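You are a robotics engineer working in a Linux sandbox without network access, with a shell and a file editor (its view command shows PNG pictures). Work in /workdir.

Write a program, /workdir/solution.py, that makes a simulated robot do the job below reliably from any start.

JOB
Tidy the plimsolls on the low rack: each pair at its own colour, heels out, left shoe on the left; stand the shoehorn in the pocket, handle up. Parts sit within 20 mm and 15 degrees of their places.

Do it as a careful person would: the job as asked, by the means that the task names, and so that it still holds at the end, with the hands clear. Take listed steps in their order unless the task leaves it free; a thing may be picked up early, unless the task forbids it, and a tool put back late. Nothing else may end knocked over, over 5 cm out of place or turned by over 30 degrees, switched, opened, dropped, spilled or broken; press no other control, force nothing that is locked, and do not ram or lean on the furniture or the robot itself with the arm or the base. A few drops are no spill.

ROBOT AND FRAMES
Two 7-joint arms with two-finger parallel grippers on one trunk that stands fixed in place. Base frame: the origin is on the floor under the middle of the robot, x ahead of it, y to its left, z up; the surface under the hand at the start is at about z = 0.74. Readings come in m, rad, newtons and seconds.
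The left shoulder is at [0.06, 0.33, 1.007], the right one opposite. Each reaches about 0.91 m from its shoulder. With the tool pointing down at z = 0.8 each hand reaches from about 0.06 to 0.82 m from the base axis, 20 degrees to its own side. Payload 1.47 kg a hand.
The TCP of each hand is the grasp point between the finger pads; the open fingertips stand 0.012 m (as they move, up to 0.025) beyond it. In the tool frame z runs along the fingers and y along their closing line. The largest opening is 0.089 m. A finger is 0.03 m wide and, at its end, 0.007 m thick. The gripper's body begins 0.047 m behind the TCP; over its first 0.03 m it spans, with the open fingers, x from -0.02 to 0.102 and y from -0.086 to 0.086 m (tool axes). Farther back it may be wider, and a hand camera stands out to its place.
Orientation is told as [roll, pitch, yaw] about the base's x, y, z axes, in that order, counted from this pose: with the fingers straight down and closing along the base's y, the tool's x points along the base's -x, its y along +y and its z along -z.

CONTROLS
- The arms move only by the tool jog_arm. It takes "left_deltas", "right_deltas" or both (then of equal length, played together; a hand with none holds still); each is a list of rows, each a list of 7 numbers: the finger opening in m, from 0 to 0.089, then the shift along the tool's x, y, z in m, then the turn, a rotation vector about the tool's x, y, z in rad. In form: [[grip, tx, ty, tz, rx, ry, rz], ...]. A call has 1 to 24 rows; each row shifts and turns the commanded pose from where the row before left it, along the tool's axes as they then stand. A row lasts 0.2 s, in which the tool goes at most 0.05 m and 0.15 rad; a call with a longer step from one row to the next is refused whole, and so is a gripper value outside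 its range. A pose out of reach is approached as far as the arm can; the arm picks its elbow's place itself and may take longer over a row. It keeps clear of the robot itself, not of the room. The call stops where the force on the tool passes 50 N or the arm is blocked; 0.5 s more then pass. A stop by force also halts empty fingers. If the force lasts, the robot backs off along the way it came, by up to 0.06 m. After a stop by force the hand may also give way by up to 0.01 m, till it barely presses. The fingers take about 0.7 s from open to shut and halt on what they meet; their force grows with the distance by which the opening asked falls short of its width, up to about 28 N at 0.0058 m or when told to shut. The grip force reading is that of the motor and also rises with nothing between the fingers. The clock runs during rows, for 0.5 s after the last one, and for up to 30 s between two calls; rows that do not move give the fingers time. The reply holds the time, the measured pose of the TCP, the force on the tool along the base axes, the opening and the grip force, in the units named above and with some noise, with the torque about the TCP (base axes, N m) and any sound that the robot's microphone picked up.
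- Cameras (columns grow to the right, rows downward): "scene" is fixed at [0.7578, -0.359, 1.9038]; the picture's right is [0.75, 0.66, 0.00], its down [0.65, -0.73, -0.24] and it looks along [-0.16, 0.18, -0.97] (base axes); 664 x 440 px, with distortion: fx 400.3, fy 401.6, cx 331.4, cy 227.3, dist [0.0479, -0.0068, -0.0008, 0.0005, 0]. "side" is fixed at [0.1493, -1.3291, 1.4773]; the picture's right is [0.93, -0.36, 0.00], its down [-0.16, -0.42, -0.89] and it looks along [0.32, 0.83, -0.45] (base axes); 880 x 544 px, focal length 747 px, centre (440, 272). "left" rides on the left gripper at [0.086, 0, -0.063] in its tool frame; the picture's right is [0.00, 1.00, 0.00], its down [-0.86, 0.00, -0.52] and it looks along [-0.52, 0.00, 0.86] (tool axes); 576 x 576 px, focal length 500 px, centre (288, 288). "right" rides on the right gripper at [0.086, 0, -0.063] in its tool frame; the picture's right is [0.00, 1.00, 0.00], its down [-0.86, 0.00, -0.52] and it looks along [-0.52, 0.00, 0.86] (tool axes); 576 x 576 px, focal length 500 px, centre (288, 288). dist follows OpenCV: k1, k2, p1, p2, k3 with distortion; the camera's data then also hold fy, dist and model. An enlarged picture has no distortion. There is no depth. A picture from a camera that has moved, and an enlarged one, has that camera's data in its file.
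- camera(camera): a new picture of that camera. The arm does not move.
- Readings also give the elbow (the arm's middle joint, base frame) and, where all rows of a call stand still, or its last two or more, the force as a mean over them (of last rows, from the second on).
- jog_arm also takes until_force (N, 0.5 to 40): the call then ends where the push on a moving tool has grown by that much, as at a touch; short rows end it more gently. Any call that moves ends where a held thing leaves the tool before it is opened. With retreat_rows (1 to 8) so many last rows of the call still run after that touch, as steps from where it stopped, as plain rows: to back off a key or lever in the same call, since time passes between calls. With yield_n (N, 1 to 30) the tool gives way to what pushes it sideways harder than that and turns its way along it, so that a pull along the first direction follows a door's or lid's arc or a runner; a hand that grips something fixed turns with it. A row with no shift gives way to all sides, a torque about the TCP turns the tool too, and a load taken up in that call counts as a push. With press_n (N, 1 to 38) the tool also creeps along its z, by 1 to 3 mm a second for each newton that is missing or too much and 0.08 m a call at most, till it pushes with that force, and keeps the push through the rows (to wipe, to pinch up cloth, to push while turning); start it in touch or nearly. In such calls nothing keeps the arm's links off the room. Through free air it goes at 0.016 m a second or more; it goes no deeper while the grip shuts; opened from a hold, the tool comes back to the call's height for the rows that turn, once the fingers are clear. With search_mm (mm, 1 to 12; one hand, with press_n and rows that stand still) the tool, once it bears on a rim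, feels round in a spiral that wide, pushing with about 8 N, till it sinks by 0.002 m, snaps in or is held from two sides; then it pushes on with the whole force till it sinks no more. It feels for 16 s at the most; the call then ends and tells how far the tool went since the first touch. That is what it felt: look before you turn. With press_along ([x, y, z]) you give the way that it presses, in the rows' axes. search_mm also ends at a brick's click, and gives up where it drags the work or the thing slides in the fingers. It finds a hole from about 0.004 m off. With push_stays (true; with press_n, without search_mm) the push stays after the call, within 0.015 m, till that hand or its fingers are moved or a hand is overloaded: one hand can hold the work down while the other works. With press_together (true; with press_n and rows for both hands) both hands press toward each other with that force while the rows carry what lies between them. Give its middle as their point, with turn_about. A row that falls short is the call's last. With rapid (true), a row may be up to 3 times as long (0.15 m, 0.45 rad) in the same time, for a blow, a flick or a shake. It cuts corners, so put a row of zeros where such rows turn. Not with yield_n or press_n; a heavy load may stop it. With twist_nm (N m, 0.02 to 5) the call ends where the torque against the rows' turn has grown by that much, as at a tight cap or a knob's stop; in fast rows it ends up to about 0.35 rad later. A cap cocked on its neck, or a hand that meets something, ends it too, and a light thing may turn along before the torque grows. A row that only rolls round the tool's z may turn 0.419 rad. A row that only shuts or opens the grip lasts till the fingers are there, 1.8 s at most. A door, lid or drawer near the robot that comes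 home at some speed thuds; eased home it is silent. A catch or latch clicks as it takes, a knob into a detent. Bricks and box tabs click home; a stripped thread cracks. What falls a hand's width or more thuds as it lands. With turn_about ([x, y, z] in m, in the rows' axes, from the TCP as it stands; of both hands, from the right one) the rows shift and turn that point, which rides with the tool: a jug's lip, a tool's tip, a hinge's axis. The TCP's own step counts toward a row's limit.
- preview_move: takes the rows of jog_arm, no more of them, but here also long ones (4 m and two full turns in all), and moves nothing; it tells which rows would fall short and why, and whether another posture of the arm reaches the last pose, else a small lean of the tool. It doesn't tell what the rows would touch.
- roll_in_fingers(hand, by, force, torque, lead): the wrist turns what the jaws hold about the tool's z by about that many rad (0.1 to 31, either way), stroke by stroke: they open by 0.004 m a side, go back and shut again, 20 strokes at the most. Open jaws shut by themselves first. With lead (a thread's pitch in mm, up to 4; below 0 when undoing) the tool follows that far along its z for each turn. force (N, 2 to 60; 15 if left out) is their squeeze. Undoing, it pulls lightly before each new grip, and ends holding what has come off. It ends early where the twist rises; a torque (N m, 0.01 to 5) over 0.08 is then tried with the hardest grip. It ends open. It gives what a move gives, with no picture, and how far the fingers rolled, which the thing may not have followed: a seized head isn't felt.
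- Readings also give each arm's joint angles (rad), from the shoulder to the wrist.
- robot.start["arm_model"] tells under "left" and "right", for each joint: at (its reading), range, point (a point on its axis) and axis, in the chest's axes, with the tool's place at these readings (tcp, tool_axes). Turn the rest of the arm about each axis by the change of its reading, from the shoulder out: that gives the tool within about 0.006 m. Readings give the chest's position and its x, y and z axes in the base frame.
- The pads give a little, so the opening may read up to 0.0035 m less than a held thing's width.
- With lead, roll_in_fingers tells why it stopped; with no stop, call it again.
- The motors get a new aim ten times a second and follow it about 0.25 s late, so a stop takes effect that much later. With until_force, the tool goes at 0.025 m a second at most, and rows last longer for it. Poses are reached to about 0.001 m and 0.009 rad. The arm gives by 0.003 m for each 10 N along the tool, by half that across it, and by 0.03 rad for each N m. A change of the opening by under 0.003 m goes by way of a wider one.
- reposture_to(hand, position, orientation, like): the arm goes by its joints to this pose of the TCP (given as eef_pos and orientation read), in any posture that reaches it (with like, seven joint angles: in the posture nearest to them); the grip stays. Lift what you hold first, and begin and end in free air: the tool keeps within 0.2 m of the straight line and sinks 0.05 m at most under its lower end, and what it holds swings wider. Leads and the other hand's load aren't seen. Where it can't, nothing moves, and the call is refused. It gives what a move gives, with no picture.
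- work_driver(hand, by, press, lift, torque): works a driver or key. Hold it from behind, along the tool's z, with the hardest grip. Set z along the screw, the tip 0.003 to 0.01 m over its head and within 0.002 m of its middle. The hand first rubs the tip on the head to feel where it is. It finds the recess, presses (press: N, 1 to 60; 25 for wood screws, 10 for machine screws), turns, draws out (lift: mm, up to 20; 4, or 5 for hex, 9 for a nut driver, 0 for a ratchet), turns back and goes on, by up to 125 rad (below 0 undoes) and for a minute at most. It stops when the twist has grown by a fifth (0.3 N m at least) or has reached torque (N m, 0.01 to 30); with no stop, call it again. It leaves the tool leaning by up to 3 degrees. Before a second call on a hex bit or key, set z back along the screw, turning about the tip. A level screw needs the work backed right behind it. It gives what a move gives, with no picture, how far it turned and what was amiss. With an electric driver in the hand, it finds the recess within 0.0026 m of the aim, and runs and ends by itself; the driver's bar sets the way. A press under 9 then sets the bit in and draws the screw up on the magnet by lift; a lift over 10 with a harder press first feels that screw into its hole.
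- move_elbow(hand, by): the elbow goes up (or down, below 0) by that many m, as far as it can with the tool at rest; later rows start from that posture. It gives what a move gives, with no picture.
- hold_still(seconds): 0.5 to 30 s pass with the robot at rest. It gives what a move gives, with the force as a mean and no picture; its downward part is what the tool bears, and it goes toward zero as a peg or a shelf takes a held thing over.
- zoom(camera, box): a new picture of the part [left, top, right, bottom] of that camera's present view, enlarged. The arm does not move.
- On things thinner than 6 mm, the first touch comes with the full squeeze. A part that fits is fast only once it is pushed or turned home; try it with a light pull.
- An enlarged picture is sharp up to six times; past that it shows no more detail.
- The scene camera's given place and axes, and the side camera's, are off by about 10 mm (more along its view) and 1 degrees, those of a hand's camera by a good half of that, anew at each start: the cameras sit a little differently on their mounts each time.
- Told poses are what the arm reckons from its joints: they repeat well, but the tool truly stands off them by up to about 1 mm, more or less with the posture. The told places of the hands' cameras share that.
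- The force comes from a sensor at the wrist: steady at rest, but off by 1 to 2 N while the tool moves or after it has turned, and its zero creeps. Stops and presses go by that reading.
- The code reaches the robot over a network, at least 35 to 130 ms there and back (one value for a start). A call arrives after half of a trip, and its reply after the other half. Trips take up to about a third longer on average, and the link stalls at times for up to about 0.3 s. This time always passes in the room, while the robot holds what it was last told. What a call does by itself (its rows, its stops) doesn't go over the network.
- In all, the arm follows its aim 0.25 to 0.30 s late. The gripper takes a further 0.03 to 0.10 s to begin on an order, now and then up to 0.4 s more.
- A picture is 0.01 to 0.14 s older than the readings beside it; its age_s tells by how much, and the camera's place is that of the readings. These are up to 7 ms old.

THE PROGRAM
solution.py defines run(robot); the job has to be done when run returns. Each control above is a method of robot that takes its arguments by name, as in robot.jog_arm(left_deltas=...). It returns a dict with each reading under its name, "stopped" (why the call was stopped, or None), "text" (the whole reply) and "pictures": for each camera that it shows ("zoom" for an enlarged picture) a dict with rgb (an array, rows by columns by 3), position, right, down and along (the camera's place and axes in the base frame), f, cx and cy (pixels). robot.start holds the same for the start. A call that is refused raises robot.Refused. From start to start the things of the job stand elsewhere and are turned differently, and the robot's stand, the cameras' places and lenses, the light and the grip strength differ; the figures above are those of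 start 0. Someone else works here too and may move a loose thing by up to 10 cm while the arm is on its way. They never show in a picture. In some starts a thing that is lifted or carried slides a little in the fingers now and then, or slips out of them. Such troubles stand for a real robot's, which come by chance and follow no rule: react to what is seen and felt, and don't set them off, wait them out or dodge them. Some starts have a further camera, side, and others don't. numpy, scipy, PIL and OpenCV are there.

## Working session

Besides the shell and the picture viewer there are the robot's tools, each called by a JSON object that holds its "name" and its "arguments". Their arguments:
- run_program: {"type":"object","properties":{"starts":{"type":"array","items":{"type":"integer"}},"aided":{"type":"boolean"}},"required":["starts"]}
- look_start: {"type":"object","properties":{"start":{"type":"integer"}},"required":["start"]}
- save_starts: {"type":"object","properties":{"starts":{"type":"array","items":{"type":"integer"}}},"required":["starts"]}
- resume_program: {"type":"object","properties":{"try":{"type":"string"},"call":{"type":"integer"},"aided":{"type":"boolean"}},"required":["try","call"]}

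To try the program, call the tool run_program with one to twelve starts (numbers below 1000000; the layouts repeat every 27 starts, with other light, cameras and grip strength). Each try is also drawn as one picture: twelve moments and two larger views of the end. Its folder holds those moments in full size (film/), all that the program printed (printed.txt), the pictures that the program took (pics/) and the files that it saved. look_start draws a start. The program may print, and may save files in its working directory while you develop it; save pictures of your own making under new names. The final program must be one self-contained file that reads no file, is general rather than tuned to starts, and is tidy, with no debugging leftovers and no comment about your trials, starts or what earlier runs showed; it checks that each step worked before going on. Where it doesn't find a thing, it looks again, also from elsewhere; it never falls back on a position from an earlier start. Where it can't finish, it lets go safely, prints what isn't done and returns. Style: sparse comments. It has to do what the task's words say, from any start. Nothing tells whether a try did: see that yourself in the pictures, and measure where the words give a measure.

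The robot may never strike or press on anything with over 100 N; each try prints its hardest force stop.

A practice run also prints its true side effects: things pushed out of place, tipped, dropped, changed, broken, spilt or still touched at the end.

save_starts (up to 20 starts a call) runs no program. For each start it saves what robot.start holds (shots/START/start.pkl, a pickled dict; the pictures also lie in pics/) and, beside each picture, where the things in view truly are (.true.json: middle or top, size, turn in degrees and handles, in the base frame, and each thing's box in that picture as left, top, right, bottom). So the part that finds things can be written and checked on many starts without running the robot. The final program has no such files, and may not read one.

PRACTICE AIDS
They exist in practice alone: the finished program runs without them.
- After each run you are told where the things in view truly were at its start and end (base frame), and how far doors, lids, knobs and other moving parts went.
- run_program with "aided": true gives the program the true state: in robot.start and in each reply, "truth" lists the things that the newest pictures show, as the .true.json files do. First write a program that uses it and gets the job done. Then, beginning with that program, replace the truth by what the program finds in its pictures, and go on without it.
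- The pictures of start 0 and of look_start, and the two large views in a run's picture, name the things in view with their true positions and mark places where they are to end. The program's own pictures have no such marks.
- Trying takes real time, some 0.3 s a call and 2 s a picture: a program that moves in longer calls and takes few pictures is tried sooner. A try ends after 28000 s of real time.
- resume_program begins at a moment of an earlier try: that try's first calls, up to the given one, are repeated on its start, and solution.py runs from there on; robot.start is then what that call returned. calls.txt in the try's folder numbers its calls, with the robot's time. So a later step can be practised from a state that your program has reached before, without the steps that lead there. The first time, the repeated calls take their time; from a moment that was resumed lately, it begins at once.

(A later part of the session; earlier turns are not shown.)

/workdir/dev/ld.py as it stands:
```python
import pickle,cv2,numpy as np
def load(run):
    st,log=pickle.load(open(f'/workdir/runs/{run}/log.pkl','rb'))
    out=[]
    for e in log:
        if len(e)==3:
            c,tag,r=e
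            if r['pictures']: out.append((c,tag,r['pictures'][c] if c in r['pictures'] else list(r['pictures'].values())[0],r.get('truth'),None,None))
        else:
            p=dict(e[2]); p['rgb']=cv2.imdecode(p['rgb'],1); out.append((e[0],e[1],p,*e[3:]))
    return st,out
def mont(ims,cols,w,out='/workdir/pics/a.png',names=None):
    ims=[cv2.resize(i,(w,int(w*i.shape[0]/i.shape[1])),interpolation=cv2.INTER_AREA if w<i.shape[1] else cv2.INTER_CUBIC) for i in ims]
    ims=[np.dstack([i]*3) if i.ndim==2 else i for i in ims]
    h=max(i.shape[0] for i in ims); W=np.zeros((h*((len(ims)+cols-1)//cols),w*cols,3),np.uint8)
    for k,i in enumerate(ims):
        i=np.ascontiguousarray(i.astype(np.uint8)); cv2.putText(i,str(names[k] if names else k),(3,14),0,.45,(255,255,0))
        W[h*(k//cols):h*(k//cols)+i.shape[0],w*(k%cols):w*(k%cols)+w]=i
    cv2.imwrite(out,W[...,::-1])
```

```bash
cd /workdir && grep -E '!!|MOVE|SURVEY' runs/009_start10/trace.txt | cut -c1-200
```

```text
   58 #35 SURVEY [0.668 0.218 0.74 ] y2 t0 ['yellow', 'blue', 'pink', 'green', 'orange', 'white'] depth 0.28200000000000014 [array([  1.2,  -4.7,   9.6, -13.3,   6.9,  -0. ]), array([ 0.1, -0.9, 12.8,
  112 #61 !! find white R plimsoll True flat [0.001 0.046 0.045] y-2 t0 y0.0 t0 d[-1.  1. -4.]
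  112 #61 MOVE yellow R plimsoll right [ -0.014  -0.003   0.042 180.     -8.      0.   ] cost 215 [-0.001 -0.39   0.045] y-179 t0 -> [-0.175 -0.15   0.   ] y90 t0 real 122
  127 #68 !!   confirm yellow R plimsoll False true [0.683, -0.174, 0.819] y-179.0 t0 d[-1.  1. -4.] misfit 9.000
  128 #69 !! pick failed yellow R plimsoll
  135 #73 !! find yellow R plimsoll True flat [-0.001 -0.392  0.045] y178 t0 79.0 t0 d[-1. -1. -4.]
  135 #73 MOVE yellow R plimsoll right [ -0.014  -0.003   0.052 180.     -8.      0.   ] cost 294 [-0.001 -0.392  0.045] y178 t0 -> [-0.175 -0.15   0.   ] y90 t0 real 146
  154 #83 !!   slide yellow R plimsoll 0 .93] y92.0 t0 d[-1. -0.  3.]
  163 #89 !!   set yellow R plimsoll True lost [-0.001  0.001  0.007] y0 t0 93.0 t0 d[-1. -0.  4.]
  173 #94 !! find yellow R plimsoll True flat [-0.175 -0.15   0.   ] y91 t0 93.0 t0 d[-1.  0. -4.]
  173 #94 MOVE white L plimsoll left [ -0.014   0.003   0.042 180.     -8.      0.   ] cost 288 [-0.001 -0.046  0.045] y179 t0 -> [-0.175  0.1    0.   ] y90 t0 real 192
  204 #111 !!   set white L plimsoll True lost [-0.001  0.001  0.002] y-0 t0 93.0 t0 d[-0.  0. -0.]
  210 #115 !! find white L plimsoll True flat [-0.176  0.098  0.   ] y91 t0 93.0 t0 d[-0. -0. -3.]
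  210 #115 MOVE white L plimsoll right [ -0.014   0.003   0.042 180.     28.      0.   ] cost 339 [-0.176  0.098  0.   ] y91 t0 -> [-0.002 -0.39   0.045] y0 t0 real 237
  238 #132 MOVE orange L plimsoll left [-0.014 -0.     0.044  0.    30.     0.   ] cost 404 [-0.001 -0.297  0.045] y180 t0 -> [-0.175  0.1    0.   ] y90 t0 real 276
  254 #139 !!   confirm orange L plimsoll False true [0.679, -0.079, 0.819] y-178.0 t0 d[-1.  1. -4.] misfit 9.000
  256 #140 !! pick failed orange L plimsoll
  269 #145 !! find orange L plimsoll True flat [-0.002 -0.298  0.045] y-180 t0 78.0 t0 d[-2. -0. -4.]
  269 #145 MOVE orange L plimsoll left [ -0.014  -0.      0.044 180.    -20.      0.   ] cost 484 [-0.002 -0.298  0.045] y-180 t0 -> [-0.175  0.1    0.   ] y-90 t0 real 311
  290 #153 !!   confirm orange L plimsoll False true [0.679, -0.079, 0.819] y-178.0 t0 d[-2. -0. -4.] misfit 9.000
  291 #154 !! pick failed orange L plimsoll
  302 #159 !! find orange L plimsoll True flat [-0.002 -0.299  0.045] y-180 t0 78.0 t0 d[-1. -1. -4.]
  302 #159 MOVE orange L plimsoll right [-0.014 -0.     0.044  0.    30.     0.   ] cost 506 [-0.002 -0.299  0.045] y-180 t0 -> [-0.175  0.1    0.   ] y-90 t0 real 346
  311 #165 !!   confirm orange L plimsoll False true [0.679, -0.079, 0.819] y-178.0 t0 d[-1. -0. -4.] misfit 9.000
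  313 #166 !! pick failed orange L plimsoll
  320 #170 !! find orange L plimsoll True flat [-0.002 -0.298  0.045] y180 t0 78.0 t0 d[-1. -1. -4.]
  320 #170 MOVE orange L plimsoll left [-0.014 -0.     0.044  0.    30.     0.   ] cost 636 [-0.002 -0.298  0.045] y180 t0 -> [-0.175  0.1    0.   ] y-90 t0 real 367
  335 #177 !!   confirm orange L plimsoll False true [0.679, -0.079, 0.819] y-178.0 t0 d[-1. -1. -4.] misfit 9.000
  336 #178 !! pick failed orange L plimsoll
  349 #183 !! find orange L plimsoll True flat [-0.002 -0.298  0.045] y-180 t0 78.0 t0 d[-2. -0. -4.]
  349 #183 MOVE orange L plimsoll left [-0.045 -0.     0.044  0.    30.     0.   ] cost 682 [-0.002 -0.298  0.045] y-180 t0 -> [-0.175  0.1    0.   ] y-90 t0 real 401
  368 #191 !!   confirm orange L plimsoll False true [0.679, -0.079, 0.819] y-178.0 t0 d[-2. -0. -4.] misfit 9.000
  369 #192 !! pick failed orange L plimsoll
  380 #197 !! find orange L plimsoll True flat [-0.001 -0.298  0.045] y-180 t0 78.0 t0 d[-1. -0. -4.]
  380 #197 MOVE orange L plimsoll left [ -0.014  -0.      0.044 180.    -20.      0.   ] cost 755 [-0.001 -0.298  0.045] y-180 t0 -> [-0.175  0.15   0.   ] y-90 t0 real 433
  400 #205 !!   confirm orange L plimsoll False true [0.679, -0.079, 0.819] y-178.0 t0 d[-1. -0. -4.] misfit 9.000
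  401 #206 !! pick failed orange L plimsoll
  413 #211 !! find orange L plimsoll True flat [-0.002 -0.298  0.045] y180 t0 78.0 t0 d[-1. -1. -4.]
  413 #211 MOVE orange L plimsoll left [ -0.014  -0.003   0.044 180.    -20.     15.   ] cost 670 [-0.002 -0.298  0.045] y180 t0 -> [-0.175  0.1    0.   ] y-90 t0 real 467
  431 #219 !!   confirm orange L plimsoll False true [0.679, -0.079, 0.819] y-178.0 t0 d[-1. -1. -4.] misfit 9.000
  433 #220 !! pick failed orange L plimsoll
  446 #225 !! find orange L plimsoll True flat [-0.002 -0.298  0.045] y180 t0 78.0 t0 d[-1. -1. -4.]
  446 #225 MOVE orange L plimsoll right [-0.014 -0.     0.044  0.    30.     0.   ] cost 697 [-0.002 -0.298  0.045] y180 t0 -> [-0.175  0.1    0.   ] y-90 t0 real 503
  454 #231 !!   confirm orange L plimsoll False true [0.679, -0.079, 0.819] y-178.0 t0 d[-1. -1. -4.] misfit 9.000
  456 #232 !! pick failed orange L plimsoll
  456 #232 MOVE white R plimsoll left [ -0.014  -0.003   0.042 180.      8.      0.   ] cost 147 [0.001 0.046 0.045] y-2 t0 -> [-0.175  0.1    0.   ] y90 t0 real 516
  488 #249 MOVE pink R plimsoll left [ -0.014  -0.003   0.042 180.      8.      0.   ] cost 117 [-0.    -0.126  0.045] y-1 t0 -> [-0.002  0.046  0.045] y0 t0 real 557
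  511 #265 MOVE green R plimsoll left [ -0.014  -0.003   0.042 180.      8.      0.   ] cost 122 [0.001 0.39  0.045] y2 t0 -> [-0.002 -0.126  0.045] y0 t0 real 594
  537 #281 MOVE yellow R plimsoll left [ -0.014  -0.003   0.042 180.      8.      0.   ] cost 160 [-0.178 -0.15   0.   ] y90 t0 -> [-0.002  0.39   0.045] y0 t0 real 636
  565 #298 MOVE green L plimsoll right [ -0.014   0.003   0.052 180.      0.      0.   ] cost 405 [-0.002 -0.47   0.045] y-177 t0 -> [-0.175 -0.2    0.   ] y90 t0 real 676
  597 #316 !!   set green L plimsoll True lost [-0.001  0.001  0.002] y0 t0 93.0 t0 d[ 1.  0. -2.]
  601 #320 !! find green L plimsoll True flat [-0.176 -0.202  0.   ] y92 t0 93.0 t0 d[ 0. -1. -4.]
  601 #320 MOVE white R plimsoll right [ -0.014  -0.003   0.052 180.     28.      0.   ] cost 486 [-0.175  0.097  0.   ] y89 t0 -> [-0.002 -0.47   0.045] y0 t0 real 719
  628 #337 MOVE green L plimsoll left [ -0.014   0.003   0.042 180.      8.      0.   ] cost 161 [-0.176 -0.202  0.   ] y92 t0 -> [-0.002 -0.047  0.045] y0 t0 real 753
  656 #354 MOVE yellow L plimsoll left [ -0.014   0.003   0.042 180.      8.      0.   ] cost 144 [0.    0.124 0.045] y3 t0 -> [-0.175  0.3    0.   ] y90 t0 real 792
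  681 #370 MOVE pink L plimsoll left [ -0.014   0.003   0.052 180.     -8.      0.   ] cost 543 [-0.006  0.474  0.045] y-176 t0 -> [-0.002  0.126  0.045] y0 t0 real 822
  685 #373 !!   confirm pink L plimsoll False true [0.646, 0.688, 0.819] y-175.0 t0 d[-2.  3. -4.] misfit 9.000
  685 #373 !! pick failed pink L plimsoll
  692 #377 !! find pink L plimsoll True flat [-0.005  0.47   0.045] y-178 t0 75.0 t0 d[-1. -0. -4.]
  692 #377 MOVE pink L plimsoll left [ -0.014   0.003   0.052 180.     -8.      0.   ] cost 673 [-0.005  0.47   0.045] y-178 t0 -> [-0.002  0.126  0.045] y0 t0 real 833
  720 #394 !!   set pink L plimsoll True lost [-0.001 -0.001  0.004] y-0 t0 y4.0 t0 d[ 1. -0.  0.]
  727 #398 !! find pink L plimsoll True flat [-0.005  0.124  0.045] y2 t0 y4.0 t0 d[-0. -1. -4.]
  727 #398 MOVE yellow L plimsoll left [ -0.014   0.003   0.052 180.     18.      0.   ] cost 336 [-0.174  0.304  0.   ] y91 t0 -> [-0.002  0.469  0.045] y0 t0 real 880
  751 #414 MOVE blue L plimsoll left [ -0.014   0.003   0.042 180.      0.      0.   ] cost 167 [-0.005  0.218  0.045] y179 t0 -> [-0.175  0.25   0.   ] y90 t0 real 931
  780 #430 !!   set blue L plimsoll True lost [ 0.002 -0.002  0.005] y0 t0 ] y94.0 t0 d[2. 0. 2.]
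  784 #434 !! find blue L plimsoll True flat [-0.176  0.251  0.   ] y92 t0 94.0 t0 d[ 0. -0. -4.]
  784 #434 MOVE blue R plimsoll left [ -0.014  -0.003   0.042 180.      0.      0.   ] cost 264 [-0.002  0.296  0.045] y178 t0 -> [-0.002  0.219  0.045] y0 t0 real 1029
  813 #451 MOVE blue L plimsoll left [ -0.014   0.003   0.042 180.      8.      0.   ] cost 148 [-0.176  0.252  0.   ] y92 t0 -> [-0.002  0.297  0.045] y0 t0 real 1112
  851 #476 !! INSPECT False
  864 #485 !! INSPECT False
  877 #494 !! INSPECT False
  889 #503 !! INSPECT False
  905 #512 MOVE shoehorn right [ 0.058  0.    48.     0.   ] cost 204 [-0.194 -0.415  0.007] y-82 t2 -> [ 0.    -0.549  0.103] y-90 t90 real 1210
  927 #524 !!   regauge [-0.019  0.    -0.009] y0 t11 true [0.69, -0.331, 0.978] y-94.0 t1 d[  2.  -9. -20.]
```

```bash
cd /workdir && cat dev/p1.py dev/p2.py; cat dev/mont.py dev/env.py; ls runs/009_start10/pics | sed -n 1,400p | grep png | tr '\n' ' '
```

```text
# ---------------------------------------------------------------- pictures

COLOURS = ("yellow", "blue", "pink", "green", "orange", "white")
TINTS = {  # hue in degrees, saturation
    "yellow": (57, 0.68), "blue": (215, 0.70), "pink": (322, 0.33), "green": (140, 0.62),
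    "orange": (29, 0.72), "white": (170, 0.07), "red": (358, 0.58), "purple": (265, 0.58),
    "steel": (222, 0.32),
}
GLYPHS = {  # outlines in percent of the label
    "L": [[(34.5, 8), (51.3, 8), (51.3, 78), (68.5, 78), (68.5, 92), (34.5, 92)]],
    "R": [[(30.3, 8), (59, 8), (67, 12), (70.5, 23), (69.5, 42), (62.5, 48), (69, 54), (70, 62),
           (70, 92), (53.7, 92), (53.5, 56), (46.8, 53), (46.8, 92), (30.3, 92)],
          [(46.8, 22.5), (54.4, 24), (54.4, 38), (46.8, 39.5)]],
}
Letter = namedtuple("Letter", "side at span paper around")


def chroma(hue, saturation):
    return np.stack([saturation * np.cos(np.radians(hue)), saturation * np.sin(np.radians(hue))], -1)


def tints(rgb):
    """Soft membership of each pixel in each of the TINTS."""
    hsv = cv2.cvtColor(np.float32(rgb), cv2.COLOR_RGB2HSV)
    centres = np.float32([chroma(*t) for t in TINTS.values()])
    near = 2 * np.tensordot(centres, chroma(hsv[..., 0], hsv[..., 1]), (1, 2))
    near -= (centres ** 2).sum(1)[:, None, None]
    weights = np.exp(np.maximum(near - near.max(0), -0.3) / 0.015)
    return dict(zip(TINTS, weights / weights.sum(0)))


def sample(image, pixels, outside=None):
    edge = cv2.BORDER_REPLICATE if outside is None else cv2.BORDER_CONSTANT
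    return cv2.remap(image, np.float32(pixels), None, cv2.INTER_LINEAR,
                     borderMode=edge, borderValue=outside or 0)


def blob_frame(mask):
    """Affine map from a round blob of unit spread to this one."""
    m = cv2.moments(mask)
    spread, axes = np.linalg.eigh(np.array([[m["mu20"], m["mu11"]], [m["mu11"], m["mu02"]]]) / m["m00"])
    out = np.eye(3)
    out[:2, :2] = axes * np.sqrt(np.maximum(spread, 0.01)) @ axes.T
    out[:2, 2] = m["m10"] / m["m00"], m["m01"] / m["m00"]
    return out


class Glyph:
    def __init__(self, side):
        ink = np.zeros((400, 400), np.uint8)
        cv2.fillPoly(ink, [np.int32(np.array(o) * 4) for o in GLYPHS[side]], 1)
        ink = cv2.resize(np.float32(ink[10:-10, 50:-50]), (30, 38), interpolation=cv2.INTER_AREA)
        self.side = side
        self.tile = cv2.GaussianBlur(1 - ink, (0, 0), 0.7)
        back = np.linalg.inv(blob_frame(ink))
        self.turns = np.array([frame(yaw=a)[:3, :3] @ back for a in range(0, 360, 10)])
        spots = grid(range(0, 30, 2), range(0, 38, 2), [1])
        self.spots = spots @ self.turns.transpose(0, 2, 1)
        shades = self.tile[spots[:, 1], spots[:, 0]]
        self.shades = unit(shades - shades.mean())

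    def match(self, patch, blob):
        shades = sample(patch, self.spots @ blob[:2].T)
        likeness = unit(shades - shades.mean(1, keepdims=True)) @ self.shades
        if likeness.max() < 0.85:
            return None
        warp = np.float32(blob @ self.turns[likeness.argmax()])[:2]
        try:
            likeness, warp = cv2.findTransformECC(self.tile, patch, warp, cv2.MOTION_AFFINE,
                                                  (3, 30, 1e-4), None, 1)
        except cv2.error:
            return None
        return (likeness, self.side, warp @ [14.5, 18.5, 1], warp[:, :2] * 40) if likeness > 0.93 else None


ALPHABET = [Glyph(side) for side in GLYPHS]


class View:
    """A picture with its camera; `mount` is the camera's offset from its told place."""

    def __init__(self, picture, mount=np.zeros(6)):
        self.rgb = np.ascontiguousarray(picture["rgb"])
        self.focal = np.array([picture["f"], picture.get("fy", picture["f"])])
        self.centre = np.array([picture["cx"], picture["cy"]]) - 0.5
        self.bend = picture.get("dist")
        u, _, vt = np.linalg.svd(np.array([picture["right"], picture["down"], picture["along"]]).T)
        self.told = u @ vt, np.array(picture["position"])
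        self.remount(mount)

    def remount(self, mount):
        axes, at = self.told
        self.at = at + axes @ mount[:3]
        self.axes = axes @ Rotation.from_rotvec(mount[3:]).as_matrix()

    def pixels(self, points):
        seen = (np.asarray(points) - self.at) @ self.axes
        flat = seen[..., :2] / np.maximum(seen[..., 2:], 1e-3)
        if self.bend is not None:
            r2 = np.minimum((flat ** 2).sum(-1, keepdims=True), 1.5)
            flat = flat * (1 + self.bend[0] * r2 + self.bend[1] * r2 ** 2)
        return flat * self.focal + self.centre

    def shows(self, points, margin=0):
        pixels = self.pixels(points)
        return np.all((pixels >= margin) & (pixels < np.array(self.rgb.shape[1::-1]) - margin), -1)

    def rays(self, pixels):
        flat = (np.asarray(pixels) - self.centre) / self.focal
        return unit(flat @ self.axes[:, :2].T + self.axes[:, 2])

    def on_plane(self, pixels, point, normal=UP):
        rays = self.rays(pixels)
        return self.at + rays * ((point - self.at) @ normal / (rays @ normal))[..., None]

    def tint_at(self, pixels):
        shares = tints(np.median(sample(self.rgb, pixels[None]), 1, keepdims=True))
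        return max(shares, key=lambda name: shares[name].item())

    @cached_property
    def maps(self):
        rgb = cv2.GaussianBlur(self.rgb, (0, 0), 0.8)
        maps = tints(rgb)
        grey = maps["white"] + maps["steel"]
        light = rgb.max(2) / np.float32(np.percentile(rgb.max(2), 80))
        maps["dark"] = np.clip((0.30 + 0.25 * grey - light) / 0.15, 0, 1)
        maps["white"] = maps["white"] * (1 - maps["dark"])
        return {name: np.uint8(255 * m) for name, m in maps.items()}

    @cached_property
    def letters(self):
        grey = cv2.GaussianBlur(np.float32(self.rgb.max(2)), (0, 0), 0.6)
        paper = cv2.morphologyEx(grey, cv2.MORPH_CLOSE, np.ones((31, 31)))
        _, blobs, boxes, _ = cv2.connectedComponentsWithStats(np.uint8((grey < 0.62 * paper) & (paper > 45)))
        found = []
        for i, (x, y, w, h, area) in enumerate(boxes):
            if not 35 < area < 9000 or max(w, h) > 190:
                continue
            corner = max(x - 30, 0), max(y - 30, 0)
            window = slice(corner[1], y + h + 30), slice(corner[0], x + w + 30)
            blob = blob_frame(np.uint8(blobs[window] == i))
            if np.linalg.cond(blob[:2, :2]) > 7 or not 6 < area / np.linalg.det(blob) < 12.3:
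                continue
            matches = [m for m in (glyph.match(grey[window], blob) for glyph in ALPHABET) if m]
            if matches:
                _, side, at, span = max(matches, key=lambda m: m[0])
                at = at + corner
                found.append(Letter(side, at, span,
                                    self.tint_at(at + grid([-0.34, 0.34], [-0.3, -0.1, 0.1, 0.3]) @ span.T),
                                    self.tint_at(at + grid([-0.63, 0, 0.63], [-0.7, -0.6, 0.6, 0.7]) @ span.T)))
        return found


# ---------------------------------------------------------------- shoes and shoehorn

SHOE_LINES = np.array([  # a right shoe in mm: x, middle, half width, top of the sole, top
    [-87, -84, -78, -68, -55, -25, 0, 25, 42, 58, 72, 82, 88],
    [1, 1, 1, 1, 0, -1, -1, 0, 1.5, 2.5, 3.5, 3.5, 4],
    [6, 14, 21, 26, 27, 26, 28.5, 32, 32, 28.5, 22, 13, 3],
    [16, 16, 16, 16, 16, 16, 15, 13, 12, 12, 13, 14, 14],
    [18, 32, 58, 60, 61, 61, 60, 47, 39, 35, 30, 23, 16]])
HORN_LINES = np.array([  # from the blade's tip to the ring in mm: x, half width, half thickness
    [-87.5, -87, -85, -80, -70, -39, 4, 12, 22, 60, 68, 76, 84, 87.5],
    [2, 7, 12, 15.5, 17, 17.5, 8, 7, 8.5, 10, 8.5, 11.5, 8, 2],
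    [0.5, 2, 2.5, 3, 3, 3, 4, 6, 8, 9, 6, 3, 3, 0.5]])
LABELS = {  # middle, rightward and downward side of the label on a shoe
    "L": np.array([[54, -1.8, 35.3], [-0.6, -19.1, 0.8], [-20.2, 1.9, 2.9]]) / 1000,
    "R": np.array([[54, 2.0, 35.4], [-0.2, -20.3, 0.2], [-20.3, -1.8, 3.5]]) / 1000,
}


class Thing:
    """A loose thing: rings of surface points, the tint of each, and where it was last seen."""

    def __init__(self, name, colour, rings, paint):
        self.name, self.colour = name, colour
        round_ring = np.roll(rings, -1, 1) - np.roll(rings, 1, 1)
        self.normals = unit(np.cross(round_ring, np.gradient(rings, axis=0))).reshape(-1, 3)
        self.points = rings.reshape(-1, 3) / 1000
        self.paint = paint.ravel()
        self.middle = (self.points.min(0) + self.points.max(0)) / 2
        self.pose = None
        self.grip = None  # its pose in the tool's frame while it is held
        self.lost, self.flat = True, False
        self.misses = 0
        self.placings = 0

    def cloud(self):
        return apply(self.pose, self.points)

    def centre(self):
        return apply(self.pose, self.middle)

    def found(self, pose, flat):
        self.pose, self.flat, self.lost = pose, flat, False

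    def rolled(self, pose, roll):
        """That pose rolled about the thing's length, with its lowest point as low as before."""
        turned = pose @ frame(self.middle, roll=roll) @ frame(-self.middle)
        return frame(UP * (apply(pose, self.points)[:, 2].min() - apply(turned, self.points)[:, 2].min())) @ turned


class Shoe(Thing):
    def __init__(self, colour, side):
        self.side = side
        x = np.r_[-87, -84:-77:2, -73:83:5, 85, 88][:, None]
        middle, half, sole, top = (np.interp(x, SHOE_LINES[0], line) for line in SHOE_LINES[1:])
        across = np.array([0.17, 0.5, 0.82, 0.98, 1, 1, 0.92, 0.91, 0.88, 0.82, 0.72, 0.57, 0.37, 0.13])
        rise = np.array([-1, -1, -1, -0.8, -0.5, -0.2, 0.08, 0.25, 0.42, 0.58, 0.73, 0.86, 0.95, 1])
        across, rise = np.r_[across, -across[::-1]], np.r_[rise, rise[::-1]]
        y = half * across
        z = sole + rise * np.where(rise > 0, top - sole, sole)
        z = np.minimum(z, np.interp(x, [-76, -55, -30, -25], [58, 47, 51, 61]))
        x = x + 0 * y
        paint = np.select(
            [rise + 0 * x == -1, rise + 0 * x < 0,
             (x > -71) & (x < -29) & (abs(y) < 12),
             (x > 44) & (x < 64) & (abs(y) < 10),
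             (x > -8) & (x < 36) & (abs(y) < 14) | (x > -8) & (x < 18) & (z > 24) | (x < -74) & (abs(y) < 7)],
            ["gum", "white", "dark", "mixed", "mixed"], colour)
        y = y + (middle if side == "R" else -middle)
        super().__init__(f"{colour} {side} plimsoll", colour, np.stack([x, y, z], -1), paint)

    def lying(self, spot):
        return spot

    def matched(self, pose):
        self.found(pose, flat=False)

    def release_rolls(self):
        """An overturned shoe is righted in steps; from a small roll it falls on its sole."""
        if tilt(self.pose[:, 2]) < 45:
            return [0]
        return [0, 40, -40] if tilt(self.pose[:, 2]) < 135 else [40, -40, 130, -130]

    def pose_from(self, view, letter, level):
        """Its pose if it stands flat at that level, and how badly the label's shape fits that."""
        middle, right, down = LABELS[self.side]
        at = view.on_plane(letter.at, UP * (level + middle[2]))
        ends = letter.at + np.array([letter.span.T, -letter.span.T]) / 2
        normal = UP
        for _ in range(3):
            sides = np.subtract(*view.on_plane(ends, at, normal))
            turn = (sides[:, :2] @ [1, 1j] / (np.array([right, down])[:, :2] @ [1, 1j])) @ [1, 2]
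            pose = frame(at, np.angle(turn, deg=True))
            normal = pose[:3, :3] @ unit(np.cross(down, right))
        return pose @ frame(-middle), norm(sides @ pose[:3, :3] - [right, down]).max() / norm(down)


class Horn(Thing):
    def __init__(self):
        x = np.r_[-87.5, -87, -85, -80:85:5, 85, 87.5][:, None]
        half, thick = (np.interp(x, HORN_LINES[0], line) for line in HORN_LINES[1:])
        angle = np.radians(np.arange(0, 360, 20))
        angle = np.arctan2(np.sqrt(thick) * np.sin(angle), np.sqrt(half) * np.cos(angle))
        rings = np.stack([x + 0 * angle, half * np.cos(angle), thick * np.sin(angle)], -1)
        super().__init__("shoehorn", "purple", rings, np.full(angle.shape, "purple"))

    def lying(self, spot):
        return spot @ frame([0, 0, 0.007], pitch=-2)

    def matched(self, pose):
        at, yaw, pitch = pose[:3, 3], heading(pose[:, 0]), tilt(pose[:, 0]) - 90
        flat = at[2] < TABLE + 0.014 and abs(pitch + 2) < 8
        self.found(self.lying(frame([at[0], at[1], TABLE], yaw)) if flat else frame(at, yaw, pitch), flat)

    def release_rolls(self):
        return [0]


class Matcher:
    """Finds the pose in which a thing best explains some views.

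    `decoys` are point clouds of other things of the same colour; they count as unknown.
    """

    def __init__(self, thing, views, decoys=()):
        self.thing, self.views = thing, views
        paints, self.layer = np.unique(thing.paint, return_inverse=True)
        self.atlases, self.traces = [], []
        for view in views:
            maps = dict(view.maps)
            maps["gum"] = np.uint8(0.9 * cv2.add(maps["orange"], maps["yellow"]) * self.dull(view))
            cap = np.full_like(maps["gum"], 255)
            for cloud in decoys:
                if view.shows(cloud).any():
                    cv2.fillConvexPoly(cap, cv2.convexHull(np.int32(view.pixels(cloud).clip(-3000, 3000))), 90)
            maps[thing.colour] = np.minimum(maps[thing.colour], cap)
            maps["mixed"] = cv2.add(maps[thing.colour], maps["white"])
            self.atlases.append(np.vstack([np.pad(maps[p], 2, constant_values=90) for p in paints]))
            trace = np.max([maps[p] for p in paints if p in (thing.colour, "gum")], 0)
            self.traces.append(cv2.GaussianBlur(trace, (0, 0), 7))

    @staticmethod
    def dull(view):
        light = view.rgb.max(2)
        return light < 0.85 * np.percentile(light, 80)

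    def likeness(self, turns, centres, every=1, rim=0.0025):
        points = np.float32(self.thing.points - self.thing.middle)[::every]
        normals, layer = np.float32(self.thing.normals)[::every], self.layer[::every]
        total = 0
        for view, atlas in zip(self.views, self.atlases):
            eye = np.einsum("nij,ni->nj", turns, view.at - centres)
            facing = (eye @ normals.T - (points * normals).sum(1)) / norm(eye)[:, None]
            axes, origin = np.float32(view.axes.T @ turns), np.float32((centres - view.at) @ view.axes)
            height, width = view.rgb.shape[:2]

            def shade(offset):
                x, y, z = (axes @ (points + offset * normals).T + origin[..., None]).transpose(1, 0, 2)
                scale = np.float32(view.focal[0]) / np.maximum(z, 0.01)
                columns = np.clip(x * scale + float(view.centre[0]) + 2, 0, width + 3)
                rows = np.clip(y * scale + float(view.centre[1]) + 2, 0, height + 3)
                return cv2.remap(atlas, columns, rows + np.float32(layer * (height + 4)), cv2.INTER_LINEAR) / 255

            front = np.clip(3 * facing, 0, 1)
            edge = np.clip(1 - abs(facing) / 0.4, 0, 1)
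            total += 0.7 * (front * shade(0)).sum(1) / (front.sum(1) + 1)
            total += 0.3 * (edge * (shade(-rim) - shade(rim))).sum(1) / (edge.sum(1) + 1)
        sunk = TABLE - 0.004 - (turns[:, 2] @ points.T).min(1) - centres[:, 2]
        return total / len(self.views) - 10 * np.maximum(sunk, 0)

    def scores(self, poses, rim=0.0025):
        poses = np.array(poses)
        return self.likeness(poses[:, :3, :3], poses[:, :3] @ np.r_[self.thing.middle, 1], rim=rim)

    def score(self, pose):
        return self.scores([pose])[0]

    def climb(self, turns, centres, stages):
        for keep, children, spread, every in stages:
            best = np.argsort(-self.likeness(turns, centres, every))[:keep]
            turns, centres = turns[best], centres[best]
            for _ in range(4):
                steps = RNG.normal(size=(len(turns), children, 6)) * spread
                steps[:, 0] = 0
                twist = Rotation.from_rotvec(steps[..., 3:].reshape(-1, 3) * [35, 15, 15]).as_matrix()
                turns = np.repeat(turns, children, 0) @ twist
                centres = (centres[:, None] + steps[..., :3]).reshape(-1, 3)
                scores = self.likeness(turns, centres, every, 0.001 + spread / 2).reshape(-1, children)
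                best = scores.argmax(1) + children * np.arange(len(scores))
                turns, centres = turns[best], centres[best]
        best = scores.max(1).argmax()
        pose = frame(centres[best])
        pose[:3, :3] = turns[best]
        return pose @ frame(-self.thing.middle), scores.max()

    def refine(self, pose):
        return self.climb(np.repeat(pose[None, :3, :3], 3, 0), np.tile(apply(pose, self.thing.middle), (3, 1)),
                          [(3, 50, 0.004, 1), (2, 60, 0.002, 1), (1, 100, 0.001, 1), (1, 100, 0.0004, 1)])

    def search(self, near):
        reach = np.arange(-0.25, 0.25, 0.01)
        spots = grid(near[0] + reach, near[1] + reach, TABLE + np.arange(0.008, 0.18, 0.012))
        trace = np.mean([sample(t, v.pixels(spots).reshape(len(reach), -1, 2), 50).ravel()
                         for v, t in zip(self.views, self.traces)], 0)
        odds = (trace + 1) ** 8
        centres = RNG.choice(spots, 5000, p=odds / odds.sum())
        angles = RNG.uniform(-180, 180, (5000, 3)) * [1, 0.5, 1]
        angles[:, 1:] *= RNG.uniform(0.1, 1, (5000, 2))
        turns = Rotation.from_euler("ZYX", angles, degrees=True).as_matrix()
        pose, _ = self.climb(turns, centres, [(200, 8, 0.012, 9), (60, 16, 0.008, 5), (16, 30, 0.004, 3),
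                                              (6, 40, 0.002, 1)])
        return self.refine(pose)


import sys
from PIL import Image, ImageDraw
out,cols,w=sys.argv[1],int(sys.argv[2]),int(sys.argv[3]); fs=sys.argv[4:]
ims=[Image.open(f).convert('RGB') for f in fs]
ims=[i.resize((w,int(i.height*w/i.width)),Image.LANCZOS) for i in ims]
h=max(i.height for i in ims)
W=Image.new('RGB',(w*cols,h*((len(ims)+cols-1)//cols)))
for k,i in enumerate(ims):
    ImageDraw.Draw(i).text((3,3),fs[k].split('/')[-1],fill=(255,255,0))
    W.paste(i,(w*(k%cols),h*(k//cols)))
W.save(out)
import sys,time,json; sys.path.insert(0,'/workdir/dev')
from ld import *
exec(''.join(open(f'/workdir/dev/p{i}.py').read() for i in range(7)))
np.set_printoptions(precision=4,suppress=True,linewidth=200)
def true_rack(tr):
    rk=[t for t in tr if 'low' in t['name']][0]; sh=[t for t in tr if t['name'].endswith('plimsoll')]
    d=np.subtract(sh[4]['centre'],sh[6]['centre']); return frame([*rk['centre'][:2],.74],heading(d)-90.15)@frame([-.007,.0115,0])
def draw(v,thing,pose):
    im=v.rgb.copy(); P=apply(pose,thing.points); n=thing.normals@pose[:3,:3].T; f=(unit(v.at-P)*n).sum(1)
    for (x,y),ff,p in zip(v.pixels(P),f,thing.paint):
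        if ff>-.05: cv2.circle(im,(int(round(x)),int(round(y))),1,dict(white=(255,0,0),dark=(0,255,255),gum=(255,255,0),mixed=(0,0,0)).get(p,(255,255,255)),-1)
    return im
000_left.png 000_right.png 000_scene.png 000_side.png 003_scene.png 007_left.png 010_left.png 012_left.png 015_left.png 017_left.png 020_left.png 024_right.png 026_right.png 028_right.png 031_right.png 033_right.png 036_right.png 038_right.png 041_right.png 043_right.png 047_right.png 050_right.png 052_right.png 058_right.png 060_right.png 063_right.png 067_left.png 069_left.png 072_left.png 074_left.png 077_left.png 082_right.png 086_right.png 089_right.png 092_right.png 096_right.png 099_right.png 104_right.png 111_right.png 114_left.png 117_left.png 120_left.png 124_left.png 130_left.png 136_left.png 139_left.png 141_left.png 145_right.png 149_right.png 153_right.png 160_right.png 165_left.png 168_left.png 173_right.png 175_right.png 181_left.png 184_left.png 189_right.png 191_right.png 194_right.png 198_right.png 201_right.png 203_right.png 208_left.png 211_left.png 216_right.png 218_right.png 223_left.png 227_left.png 231_right.png 233_right.png 239_left.png 242_left.png 247_right.png 249_right.png 254_left.png 258_left.png 262_right.png 264_right.png 267_right.png 271_right.png 276_left.png 279_left.png 284_left.png 290_left.png 293_left.png 296_left.png 300_left.png 307_left.png 310_left.png 313_left.png 317_left.png 324_left.png 327_left.png 330_left.png 335_left.png 342_left.png 347_right.png 350_right.png 354_right.png 361_right.png 363_right.png 365_right.png 368_right.png 371_right.png 376_right.png 383_right.png 387_left.png 390_left.png 394_left.png 400_left.png 404_left.png 407_left.png 411_left.png 417_left.png 420_left.png 422_left.png 424_left.png 428_left.png 431_left.png 436_left.png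 442_left.png 444_left.png 446_left.png 449_left.png 453_left.png 457_left.png 463_left.png 466_left.png 469_left.png 473_left.png 480_left.png 482_left.png 484_left.png 487_left.png 490_left.png 495_left.png 501_left.png 504_left.png 508_left.png 512_left.png 518_left.png 520_left.png 522_left.png 524_left.png 527_right.png 529_right.png 532_left.png 535_left.png 537_left.png 539_left.png 541_left.png 543_left.png 546_right.png 548_right.png 551_left.png 553_left.png 555_left.png 558_right.png 560_right.png 562_right.png 564_right.png 568_right.png 572_right.png 577_right.png 581_right.png 584_right.png 589_right.png 591_right.png 
```

```bash
cd /workdir && grep -E '!!|MOVE|SURVEY' runs/009_start26/trace.txt | cut -c1-180; sed -n '/#512 MOVE/,$p' runs/009_start10/trace.txt | cut -c1-230
```

```text
   54 #34 SURVEY [0.595 0.153 0.74 ] y179 t0 ['yellow', 'blue', 'pink', 'green', 'orange', 'white'] depth 0.28400000000000014 [array([ 1.3,  4.7,  1.3,  3.8, -3.8,  1.5]), array([ 
   54 #34 MOVE yellow R plimsoll left [ -0.014  -0.003   0.042 180.      8.      0.   ] cost 144 [0.002 0.393 0.045] y-2 t0 -> [-0.2  -0.05  0.  ] y90 t0 real 63
   87 #51 MOVE white L plimsoll left [ -0.014   0.003   0.042 180.      0.      0.   ] cost 220 [0.001 0.046 0.045] y-1 t0 -> [0.002 0.39  0.045] y-180 t0 real 102
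  114 #68 MOVE green L plimsoll left [ -0.014   0.003   0.052 180.      8.      0.   ] cost 347 [0.002 0.469 0.045] y3 t0 -> [0.002 0.046 0.045] y-180 t0 real 140
  142 #85 MOVE white R plimsoll left [ -0.014  -0.003   0.052 180.     -8.      0.   ] cost 493 [-0.001 -0.045  0.045] y180 t0 -> [0.002 0.469 0.045] y-180 t0 real 178
  171 #102 !!   set white R plimsoll True lost [-0.002  0.001  0.006] y0 t0 76.0 t0 d[-1. -1.  3.]
  178 #106 !! find white R plimsoll True flat [0.004 0.47  0.045] y179 t0 76.0 t0 d[-1.  0. -4.]
  178 #106 MOVE pink R plimsoll left [ -0.014  -0.003   0.042 180.      0.      0.   ] cost 138 [0.001 0.127 0.045] y179 t0 -> [ 0.002 -0.046  0.045] y-180 t0 real 225
  202 #122 MOVE green R plimsoll right [-0.014 -0.     0.044  0.    30.     0.   ] cost 457 [-0.    -0.392  0.045] y-179 t0 -> [-0.2  0.2  0. ] y-90 t0 real 261
  216 #129 !!   confirm green R plimsoll False true [0.588, -0.236, 0.819] y-179.0 t0 d[-2. -1. -4.] misfit 9.000
  217 #130 !! pick failed green R plimsoll
  224 #134 !! find green R plimsoll True flat [-0.001 -0.391  0.045] y-178 t0 79.0 t0 d[-2. -2. -4.]
  224 #134 MOVE blue L plimsoll left [ -0.014   0.003   0.042 180.      8.      0.   ] cost 144 [ 0.005 -0.219  0.045] y-1 t0 -> [-0.2  0.2  0. ] y-90 t0 real 287
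  254 #151 MOVE blue R plimsoll right [ -0.014  -0.003   0.042 180.      0.      0.   ] cost 224 [ 0.003 -0.295  0.045] y-4 t0 -> [ 0.002 -0.218  0.045] y-180 t0 real 330
  282 #169 !!   set blue R plimsoll True lost [ 0.    -0.001  0.003] y1 t0 78.0 t0 d[-1. -1. -1.]
  289 #173 !! find blue R plimsoll True flat [ 0.001 -0.218  0.045] y-180 t0 78.0 t0 d[-1. -2. -4.]
  289 #173 MOVE blue L plimsoll left [ -0.014   0.003   0.052 180.    -16.      0.   ] cost 497 [-0.199  0.2    0.   ] y-88 t0 -> [ 0.002 -0.298  0.045] y-180 t0 real 380
  295 #177 !!   confirm blue L plimsoll False true [0.402, 0.357, 0.774] y-89.0 t0 d[-2. -1. -4.] misfit 9.000
  295 #177 !! pick failed blue L plimsoll
  300 #181 !! find blue L plimsoll True flat [-0.199  0.2    0.   ] y-88 t0 89.0 t0 d[-2. -1. -4.]
  300 #181 MOVE blue L plimsoll left [ -0.014   0.003   0.052 180.    -16.      0.   ] cost 687 [-0.199  0.2    0.   ] y-88 t0 -> [ 0.002 -0.298  0.045] y-180 t0 real 393
  304 #184 !!   confirm blue L plimsoll False true [0.402, 0.357, 0.774] y-89.0 t0 d[-2. -1. -4.] misfit 9.000
  304 #184 !! pick failed blue L plimsoll
  310 #188 !! find blue L plimsoll True flat [-0.199  0.2    0.   ] y-88 t0 89.0 t0 d[-2. -1. -4.]
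  310 #188 MOVE blue L plimsoll left [ -0.014   0.003   0.052 180.    -16.      0.   ] cost 878 [-0.199  0.2    0.   ] y-88 t0 -> [ 0.002 -0.298  0.045] y-180 t0 real 405
  313 #191 !!   confirm blue L plimsoll False true [0.402, 0.357, 0.774] y-89.0 t0 d[-2. -1. -4.] misfit 9.000
  313 #191 !! pick failed blue L plimsoll
  319 #195 !! find blue L plimsoll True flat [-0.199  0.2    0.   ] y-87 t0 89.0 t0 d[-3. -1. -4.]
  319 #195 MOVE blue L plimsoll left [ -0.014   0.003   0.052 180.    -16.      0.   ] cost 1068 [-0.199  0.2    0.   ] y-87 t0 -> [ 0.002 -0.298  0.045] y-180 t0 real 416
  323 #198 !!   confirm blue L plimsoll False true [0.402, 0.357, 0.774] y-89.0 t0 d[-3. -1. -4.] misfit 9.000
  323 #198 !! pick failed blue L plimsoll
  328 #202 !! find blue L plimsoll True flat [-0.199  0.2    0.   ] y-88 t0 89.0 t0 d[-2. -1. -4.]
  328 #202 MOVE blue L plimsoll left [ -0.014   0.003   0.052 180.    -16.      0.   ] cost 1257 [-0.199  0.2    0.   ] y-88 t0 -> [ 0.002 -0.298  0.045] y-180 t0 real 427
  332 #205 !!   confirm blue L plimsoll False true [0.402, 0.357, 0.774] y-89.0 t0 d[-2. -1. -4.] misfit 9.000
  332 #205 !! pick failed blue L plimsoll
  338 #209 !! find blue L plimsoll True flat [-0.198  0.2    0.   ] y-88 t0 89.0 t0 d[-2. -0. -4.]
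  338 #209 MOVE blue L plimsoll left [ -0.014   0.003   0.052 180.    -16.      0.   ] cost 1447 [-0.198  0.2    0.   ] y-88 t0 -> [ 0.002 -0.298  0.045] y-180 t0 real 437
  364 #225 !!   set blue L plimsoll True lost [-0.002  0.     0.002] y-0 t0 79.0 t0 d[-1. -1. -1.]
  378 #231 !! find blue L plimsoll True flat [ 0.004 -0.298  0.045] y-178 t0 79.0 t0 d[-1. -0. -4.]
  378 #231 MOVE green R plimsoll left [-0.014 -0.003  0.044  0.    30.    15.   ] cost 466 [-0.002 -0.392  0.045] y-179 t0 -> [-0.2  0.2  0. ] y-90 t0 real 492
  392 #238 !!   confirm green R plimsoll False true [0.588, -0.236, 0.819] y-179.0 t0 d[-1. -2. -4.] misfit 9.000
  394 #239 !! pick failed green R plimsoll
  406 #244 !! find green R plimsoll True flat [-0.001 -0.389  0.045] y-177 t0 79.0 t0 d[-1. -1. -4.]
  406 #244 MOVE green R plimsoll right [-0.014 -0.003  0.044  0.    30.    15.   ] cost 580 [-0.001 -0.389  0.045] y-177 t0 -> [-0.2  0.2  0. ] y-90 t0 real 523
  414 #250 !!   confirm green R plimsoll False true [0.588, -0.236, 0.819] y-179.0 t0 d[-1. -2. -4.] misfit 9.000
  416 #251 !! pick failed green R plimsoll
  423 #255 !! find green R plimsoll True flat [-0.001 -0.39   0.045] y-178 t0 79.0 t0 d[-1. -2. -4.]
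  423 #255 MOVE yellow L plimsoll left [ -0.014   0.003   0.042 180.      0.      0.   ] cost 165 [-0.    -0.125  0.045] y-180 t0 -> [-0.2  0.2  0. ] y-90 t0 real 545
  459 #273 MOVE pink L plimsoll right [ -0.014   0.003   0.052 180.     -8.      0.   ] cost 400 [ 0.005 -0.473  0.045] y4 t0 -> [ 0.002 -0.126  0.045] y-180 t0 real 592
  487 #291 !!   set pink L plimsoll True lost [0.001 0.    0.003] y-0 t0 80.0 t0 d[ 0. -2. -1.]
  494 #295 !! find pink L plimsoll True flat [-0.    -0.126  0.045] y180 t0 80.0 t0 d[-1. -2. -4.]
  494 #295 MOVE orange L plimsoll left [ -0.014   0.003   0.042 180.      8.      0.   ] cost 138 [0.003 0.296 0.045] y1 t0 -> [-0.2   0.45  0.  ] y90 t0 real 648
  523 #312 MOVE orange R plimsoll left [ -0.014  -0.003   0.042 180.      8.      0.   ] cost 200 [0.    0.218 0.045] y-1 t0 -> [0.002 0.298 0.045] y-180 t0 real 684
  548 #329 MOVE orange L plimsoll left [ -0.014   0.003   0.042 180.      8.      0.   ] cost 148 [-0.2    0.451  0.   ] y91 t0 -> [0.002 0.218 0.045] y-180 t0 real 719
  598 #359 !! find yellow L plimsoll True flat [-0.201  0.2    0.   ] y-89 t0 90.0 t0 d[-2. -1. -4.]
  604 #363 !! find yellow R plimsoll True flat [-0.2   -0.049  0.   ] y89 t0 88.0 t0 d[-2.  1. -4.]
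  604 #363 !! INSPECT False
  632 #378 !! find yellow L plimsoll True flat [-0.2  0.2  0. ] y-89 t0 90.0 t0 d[-2. -1. -4.]
  639 #382 !! find yellow R plimsoll True flat [-0.199 -0.049  0.   ] y90 t0 88.0 t0 d[-1.  1. -4.]
  639 #382 !! INSPECT False
  668 #397 !! find yellow L plimsoll True flat [-0.2    0.201  0.   ] y-90 t0 90.0 t0 d[-1. -1. -4.]
  674 #401 !! find yellow R plimsoll True flat [-0.2   -0.049  0.   ] y89 t0 88.0 t0 d[-3.  0. -4.]
  674 #401 !! INSPECT False
  702 #416 !! find yellow L plimsoll True flat [-0.199  0.199  0.   ] y-89 t0 90.0 t0 d[-1. -2. -4.]
  708 #420 !! find yellow R plimsoll True flat [-0.199 -0.049  0.   ] y90 t0 88.0 t0 d[-2.  1. -4.]
  708 #420 !! INSPECT False
  724 #429 MOVE shoehorn right [ 0.032  0.     0.    12.   ] cost 283 [-0.15  -0.436  0.007] y-91 t2 -> [-0.2   -0.35   0.007] y90 t2 real 906
  735 #435 !! STOP stopped in row 13 (right hand): the force on the tool passed its limit at 50 N (the readin
  737 #437 !! pick failed shoehorn
  749 #444 MOVE shoehorn right [ 0.055  0.     0.    12.   ] cost 336 [-0.151 -0.436  0.007] y-91 t2 -> [-0.2   -0.35   0.007] y90 t2 real 966
  764 #452 !! pick failed shoehorn
  776 #459 MOVE shoehorn right [ 0.032  0.     0.    22.   ] cost 389 [-0.151 -0.436  0.007] y-91 t2 -> [-0.2   -0.4    0.007] y90 t2 real 1035
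  794 #469 !! STOP stopped in row 2 (right hand): the held thing left the tool; the commanded pose is now the
  806 #477 MOVE shoehorn right [ 0.032  0.     0.    22.   ] cost 390 [-0.147 -0.435  0.007] y-90 t2 -> [-0.2   -0.4    0.007] y90 t2 real 1102
  823 #487 !! STOP stopped in row 3 (right hand): the held thing left the tool; the commanded pose is now the
  834 #495 MOVE shoehorn right [ 0.032  0.     0.    22.   ] cost 395 [-0.144 -0.435  0.007] y-88 t2 -> [-0.2   -0.3    0.007] y90 t2 real 1133
  854 #506 !! pick failed shoehorn
  863 #512 MOVE shoehorn left [  0.032   0.    -25.     22.   ] cost 296 [-0.142 -0.435  0.007] y-88 t2 -> [-0.2    0.5    0.007] y-90 t2 real 1159
  874 #517 !!   confirm shoehorn False true [0.446, -0.277, 0.747] y-165.0 t88 d[-1. -2.  0.] misfit 9.000
  874 #517 !! pick failed shoehorn
  889 #524 MOVE shoehorn left [  0.032 180.     25.     22.   ] cost 367 [-0.142 -0.435  0.007] y-89 t2 -> [-0.2    0.5    0.007] y-90 t2 real 1186
  911 #535 !! STOP stopped in row 3 (left hand): the held thing left the tool; the commanded pose is now the 
  929 #544 MOVE shoehorn right [ 0.055  0.     0.    22.   ] cost 451 [-0.142 -0.435  0.007] y-89 t2 -> [-0.2   -0.3    0.007] y90 t2 real 1222
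  946 #554 !! STOP stopped in row 3 (right hand): the held thing left the tool; the commanded pose is now the
  958 #562 MOVE shoehorn right [  0.032   0.      0.    -22.   ] cost 330 [-0.139 -0.431  0.007] y93 t2 -> [-0.2   -0.45   0.007] y90 t2 real 1254
  961 #565 !!   confirm shoehorn False true [0.444, -0.277, 0.747] y-12.0 t88 d[4. 2. 0.] misfit 9.000
  961 #565 !! pick failed shoehorn
  970 #571 MOVE shoehorn right [ 0.055  0.     0.    22.   ] cost 488 [-0.143 -0.436  0.007] y-91 t2 -> [-0.2   -0.35   0.007] y90 t2 real 1270
  984 #581 !! STOP stopped in row 3 (right hand): the held thing left the tool; the commanded pose is now the
  995 #589 MOVE shoehorn right [  0.032 180.      0.     12.   ] cost 427 [-0.165 -0.43   0.007] y-77 t2 -> [-0.2   -0.35   0.007] y90 t2 real 1300
 1030 #610 MOVE shoehorn left [ 0.058  0.    48.     0.   ] cost 175 [-0.198 -0.351  0.007] y89 t2 -> [0.    0.548 0.103] y90 t90 real 1336
 1060 #624 !!   regauge [ 0.001 -0.    -0.002] y0 t3 true [0.606, 0.702, 0.978] y-89.0 t0 d[-1.  1. -1.]
  905 #512 MOVE shoehorn right [ 0.058  0.    48.     0.   ] cost 204 [-0.194 -0.415  0.007] y-82 t2 -> [ 0.    -0.549  0.103] y-90 t90 real 1210
  912 #514     jog_ r 24 [ 0.5   -0.262  0.993] [-80.  46.   0.] j [ 1.6 -0.5 -1.6  2.   0.3  1.2 -1.9] w 0.0403 F [1.3, 1.6, 0.7] 
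  912 #515   score shoehorn 0.68
  912 #515   confirm shoehorn True true [0.492, -0.205, 0.747] y-80.0 t88 d[-2.  0.  0.] misfit 9.000
  914 #516     jog_ r 6 [ 0.5   -0.262  0.831] [-80.  46.  -0.] j [ 1.9 -0.7 -2.   2.2  0.2  0.9 -2. ] w 0.0403 F [1.2, 1.9, 1.2] 
  917 #517     jog_ r 14 [ 0.5   -0.261  0.767] [-80.  46.  -0.] j [ 2.  -0.8 -2.1  2.2  0.1  0.8 -2. ] w 0.0403 F [0.1, 0.2, 0.8] stopped in row 14 (right hand): the force on the tool changed by as much as was asked; the
  918 #518     jog_ r 1 [ 0.499 -0.261  0.771] [-80.  46.  -0.] j [ 2.  -0.8 -2.1  2.2  0.1  0.8 -2. ] w 0.0403 F [-0.2, -0.1, -0.5] 
  918 #519   score shoehorn 0.54
  918 #519   confirm shoehorn True true [0.492, -0.205, 0.747] y-80.0 t88 d[-2.  0.  0.] misfit 9.000
  920 #520     jog_ r 1 [ 0.5   -0.261  0.771] [-80.  46.  -0.] j [ 2.  -0.8 -2.1  2.2  0.1  0.8 -2. ] w 0.0204 F [0.3, 0.0, 0.3] 
  921 #521     jog_ r 3 [ 0.499 -0.261  0.831] [-80.  46.   0.] j [ 1.9 -0.7 -2.   2.2  0.1  0.9 -2. ] w 0.0204 F [-0.2, -0.2, -0.4] 
  923 #522     jog_ r 9 [ 0.539 -0.314  1.036] [-88.  23.  -0.] j [ 1.6 -0.3 -1.6  1.8  0.1  1.3 -1.6] w 0.0204 F [-0.1, -0.3, -0.6] 
  927 #523     jog_ r 12 [ 0.689 -0.309  1.035] [-88. -42.   0.] j [ 2.9 -0.9 -2.   1.  -1.5  2.  -1.1] w 0.0204 F [-0.4, -1.2, -1.5] 
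  927 #524 !!   regauge [-0.019  0.    -0.009] y0 t11 true [0.69, -0.331, 0.978] y-94.0 t1 d[  2.  -9. -20.]
  928 #525     jog_ r 2 [ 0.688 -0.314  1.049] [-88. -31.  -0.] j [ 2.9 -0.9 -1.9  0.9 -1.4  2.  -1.2] w 0.0204 F [-0.3, -0.6, -1.3] 
  930 #526     jog_ r 22 [ 0.688 -0.317  1.013] [-88. -31.  -0.] j [ 2.8 -1.  -1.8  1.  -1.4  2.  -1.1] w 0.0204 F [0.1, -0.7, 0.7] stopped in row 5 (right hand): the force on the tool changed by as much as was asked; the 
  932 #527     jog_ r 3 [ 0.689 -0.315  1.059] [-88. -31.  -0.] j [ 2.9 -0.9 -1.9  0.9 -1.4  2.  -1.2] w 0.0204 F [0.2, 0.2, -0.2] 
  932 #528   regauge [ 0. -0. -0.] y-0 t0 true [0.689, -0.326, 0.999] y-95.0 t10 d[  2.  -5. -22.]
  933 #529     jog_ r 1 [ 0.688 -0.311  1.05 ] [-88. -31.  -0.] j [ 2.9 -0.9 -1.9  0.9 -1.4  2.  -1.2] w 0.0204 F [-0.5, -0.1, -0.4] 
  939 #530     jog_ r 22 [ 0.688 -0.311  0.943] [-87. -31.  -1.] j [ 2.7 -1.  -1.9  1.2 -1.4  1.9 -1. ] w 0.02 F [-0.1, 0.1, -0.4] stopped in row 21 (right hand): the force on the tool changed by as much as was asked; the
  939 #531   blade in True
  940 #532     jog_ r 1 [ 0.687 -0.311  0.943] [-87. -31.  -1.] j [ 2.7 -1.  -1.9  1.2 -1.4  1.9 -1. ] w 0.0592 F [0.1, 0.2, -0.2] 
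  942 #533     jog_ r 3 [ 0.686 -0.28   0.995] [-87. -31.  -1.] j [ 2.9 -1.  -1.9  1.  -1.4  2.  -1. ] w 0.0592 F [0.6, -0.2, 0.1] 
  945 #534     jog_ r 12 [ 0.3   -0.499  1.06 ] [-138.    0.    0.] j [ 1.  -1.3 -0.7  2.2 -0.8  2.  -0.4] w 0.0592 F [-0.3, -0.9, 0.5] 
  948 #535     jog_ r 11 [ 0.689 -0.275  1.021] [-88.  -5.  -0.] j [ 2.7 -1.  -1.7  1.  -1.1  1.8 -1.1] w 0.0888 F [0.3, 0.6, 0.5] 
  950 #537     jog_ r 9 [ 0.64  -0.308  1.022] [-28.  -5.   0.] j [ 2.3 -1.1 -1.4  1.4 -1.2  1.8 -2. ] w 0.0888 F [0.9, 1.6, 0.6] 
  950 #538   horn stands True true [0.686, -0.308, 0.877] y-94.0 t21 d[  4. -23. -34.]
  953 #539     jog_ r 10 [ 0.3   -0.498  1.061] [-96.   0.  -0.] j [ 1.  -1.3 -0.7  2.2 -0.8  2.  -1.1] w 0.0888 F [0.0, -0.4, 0.2] 
```

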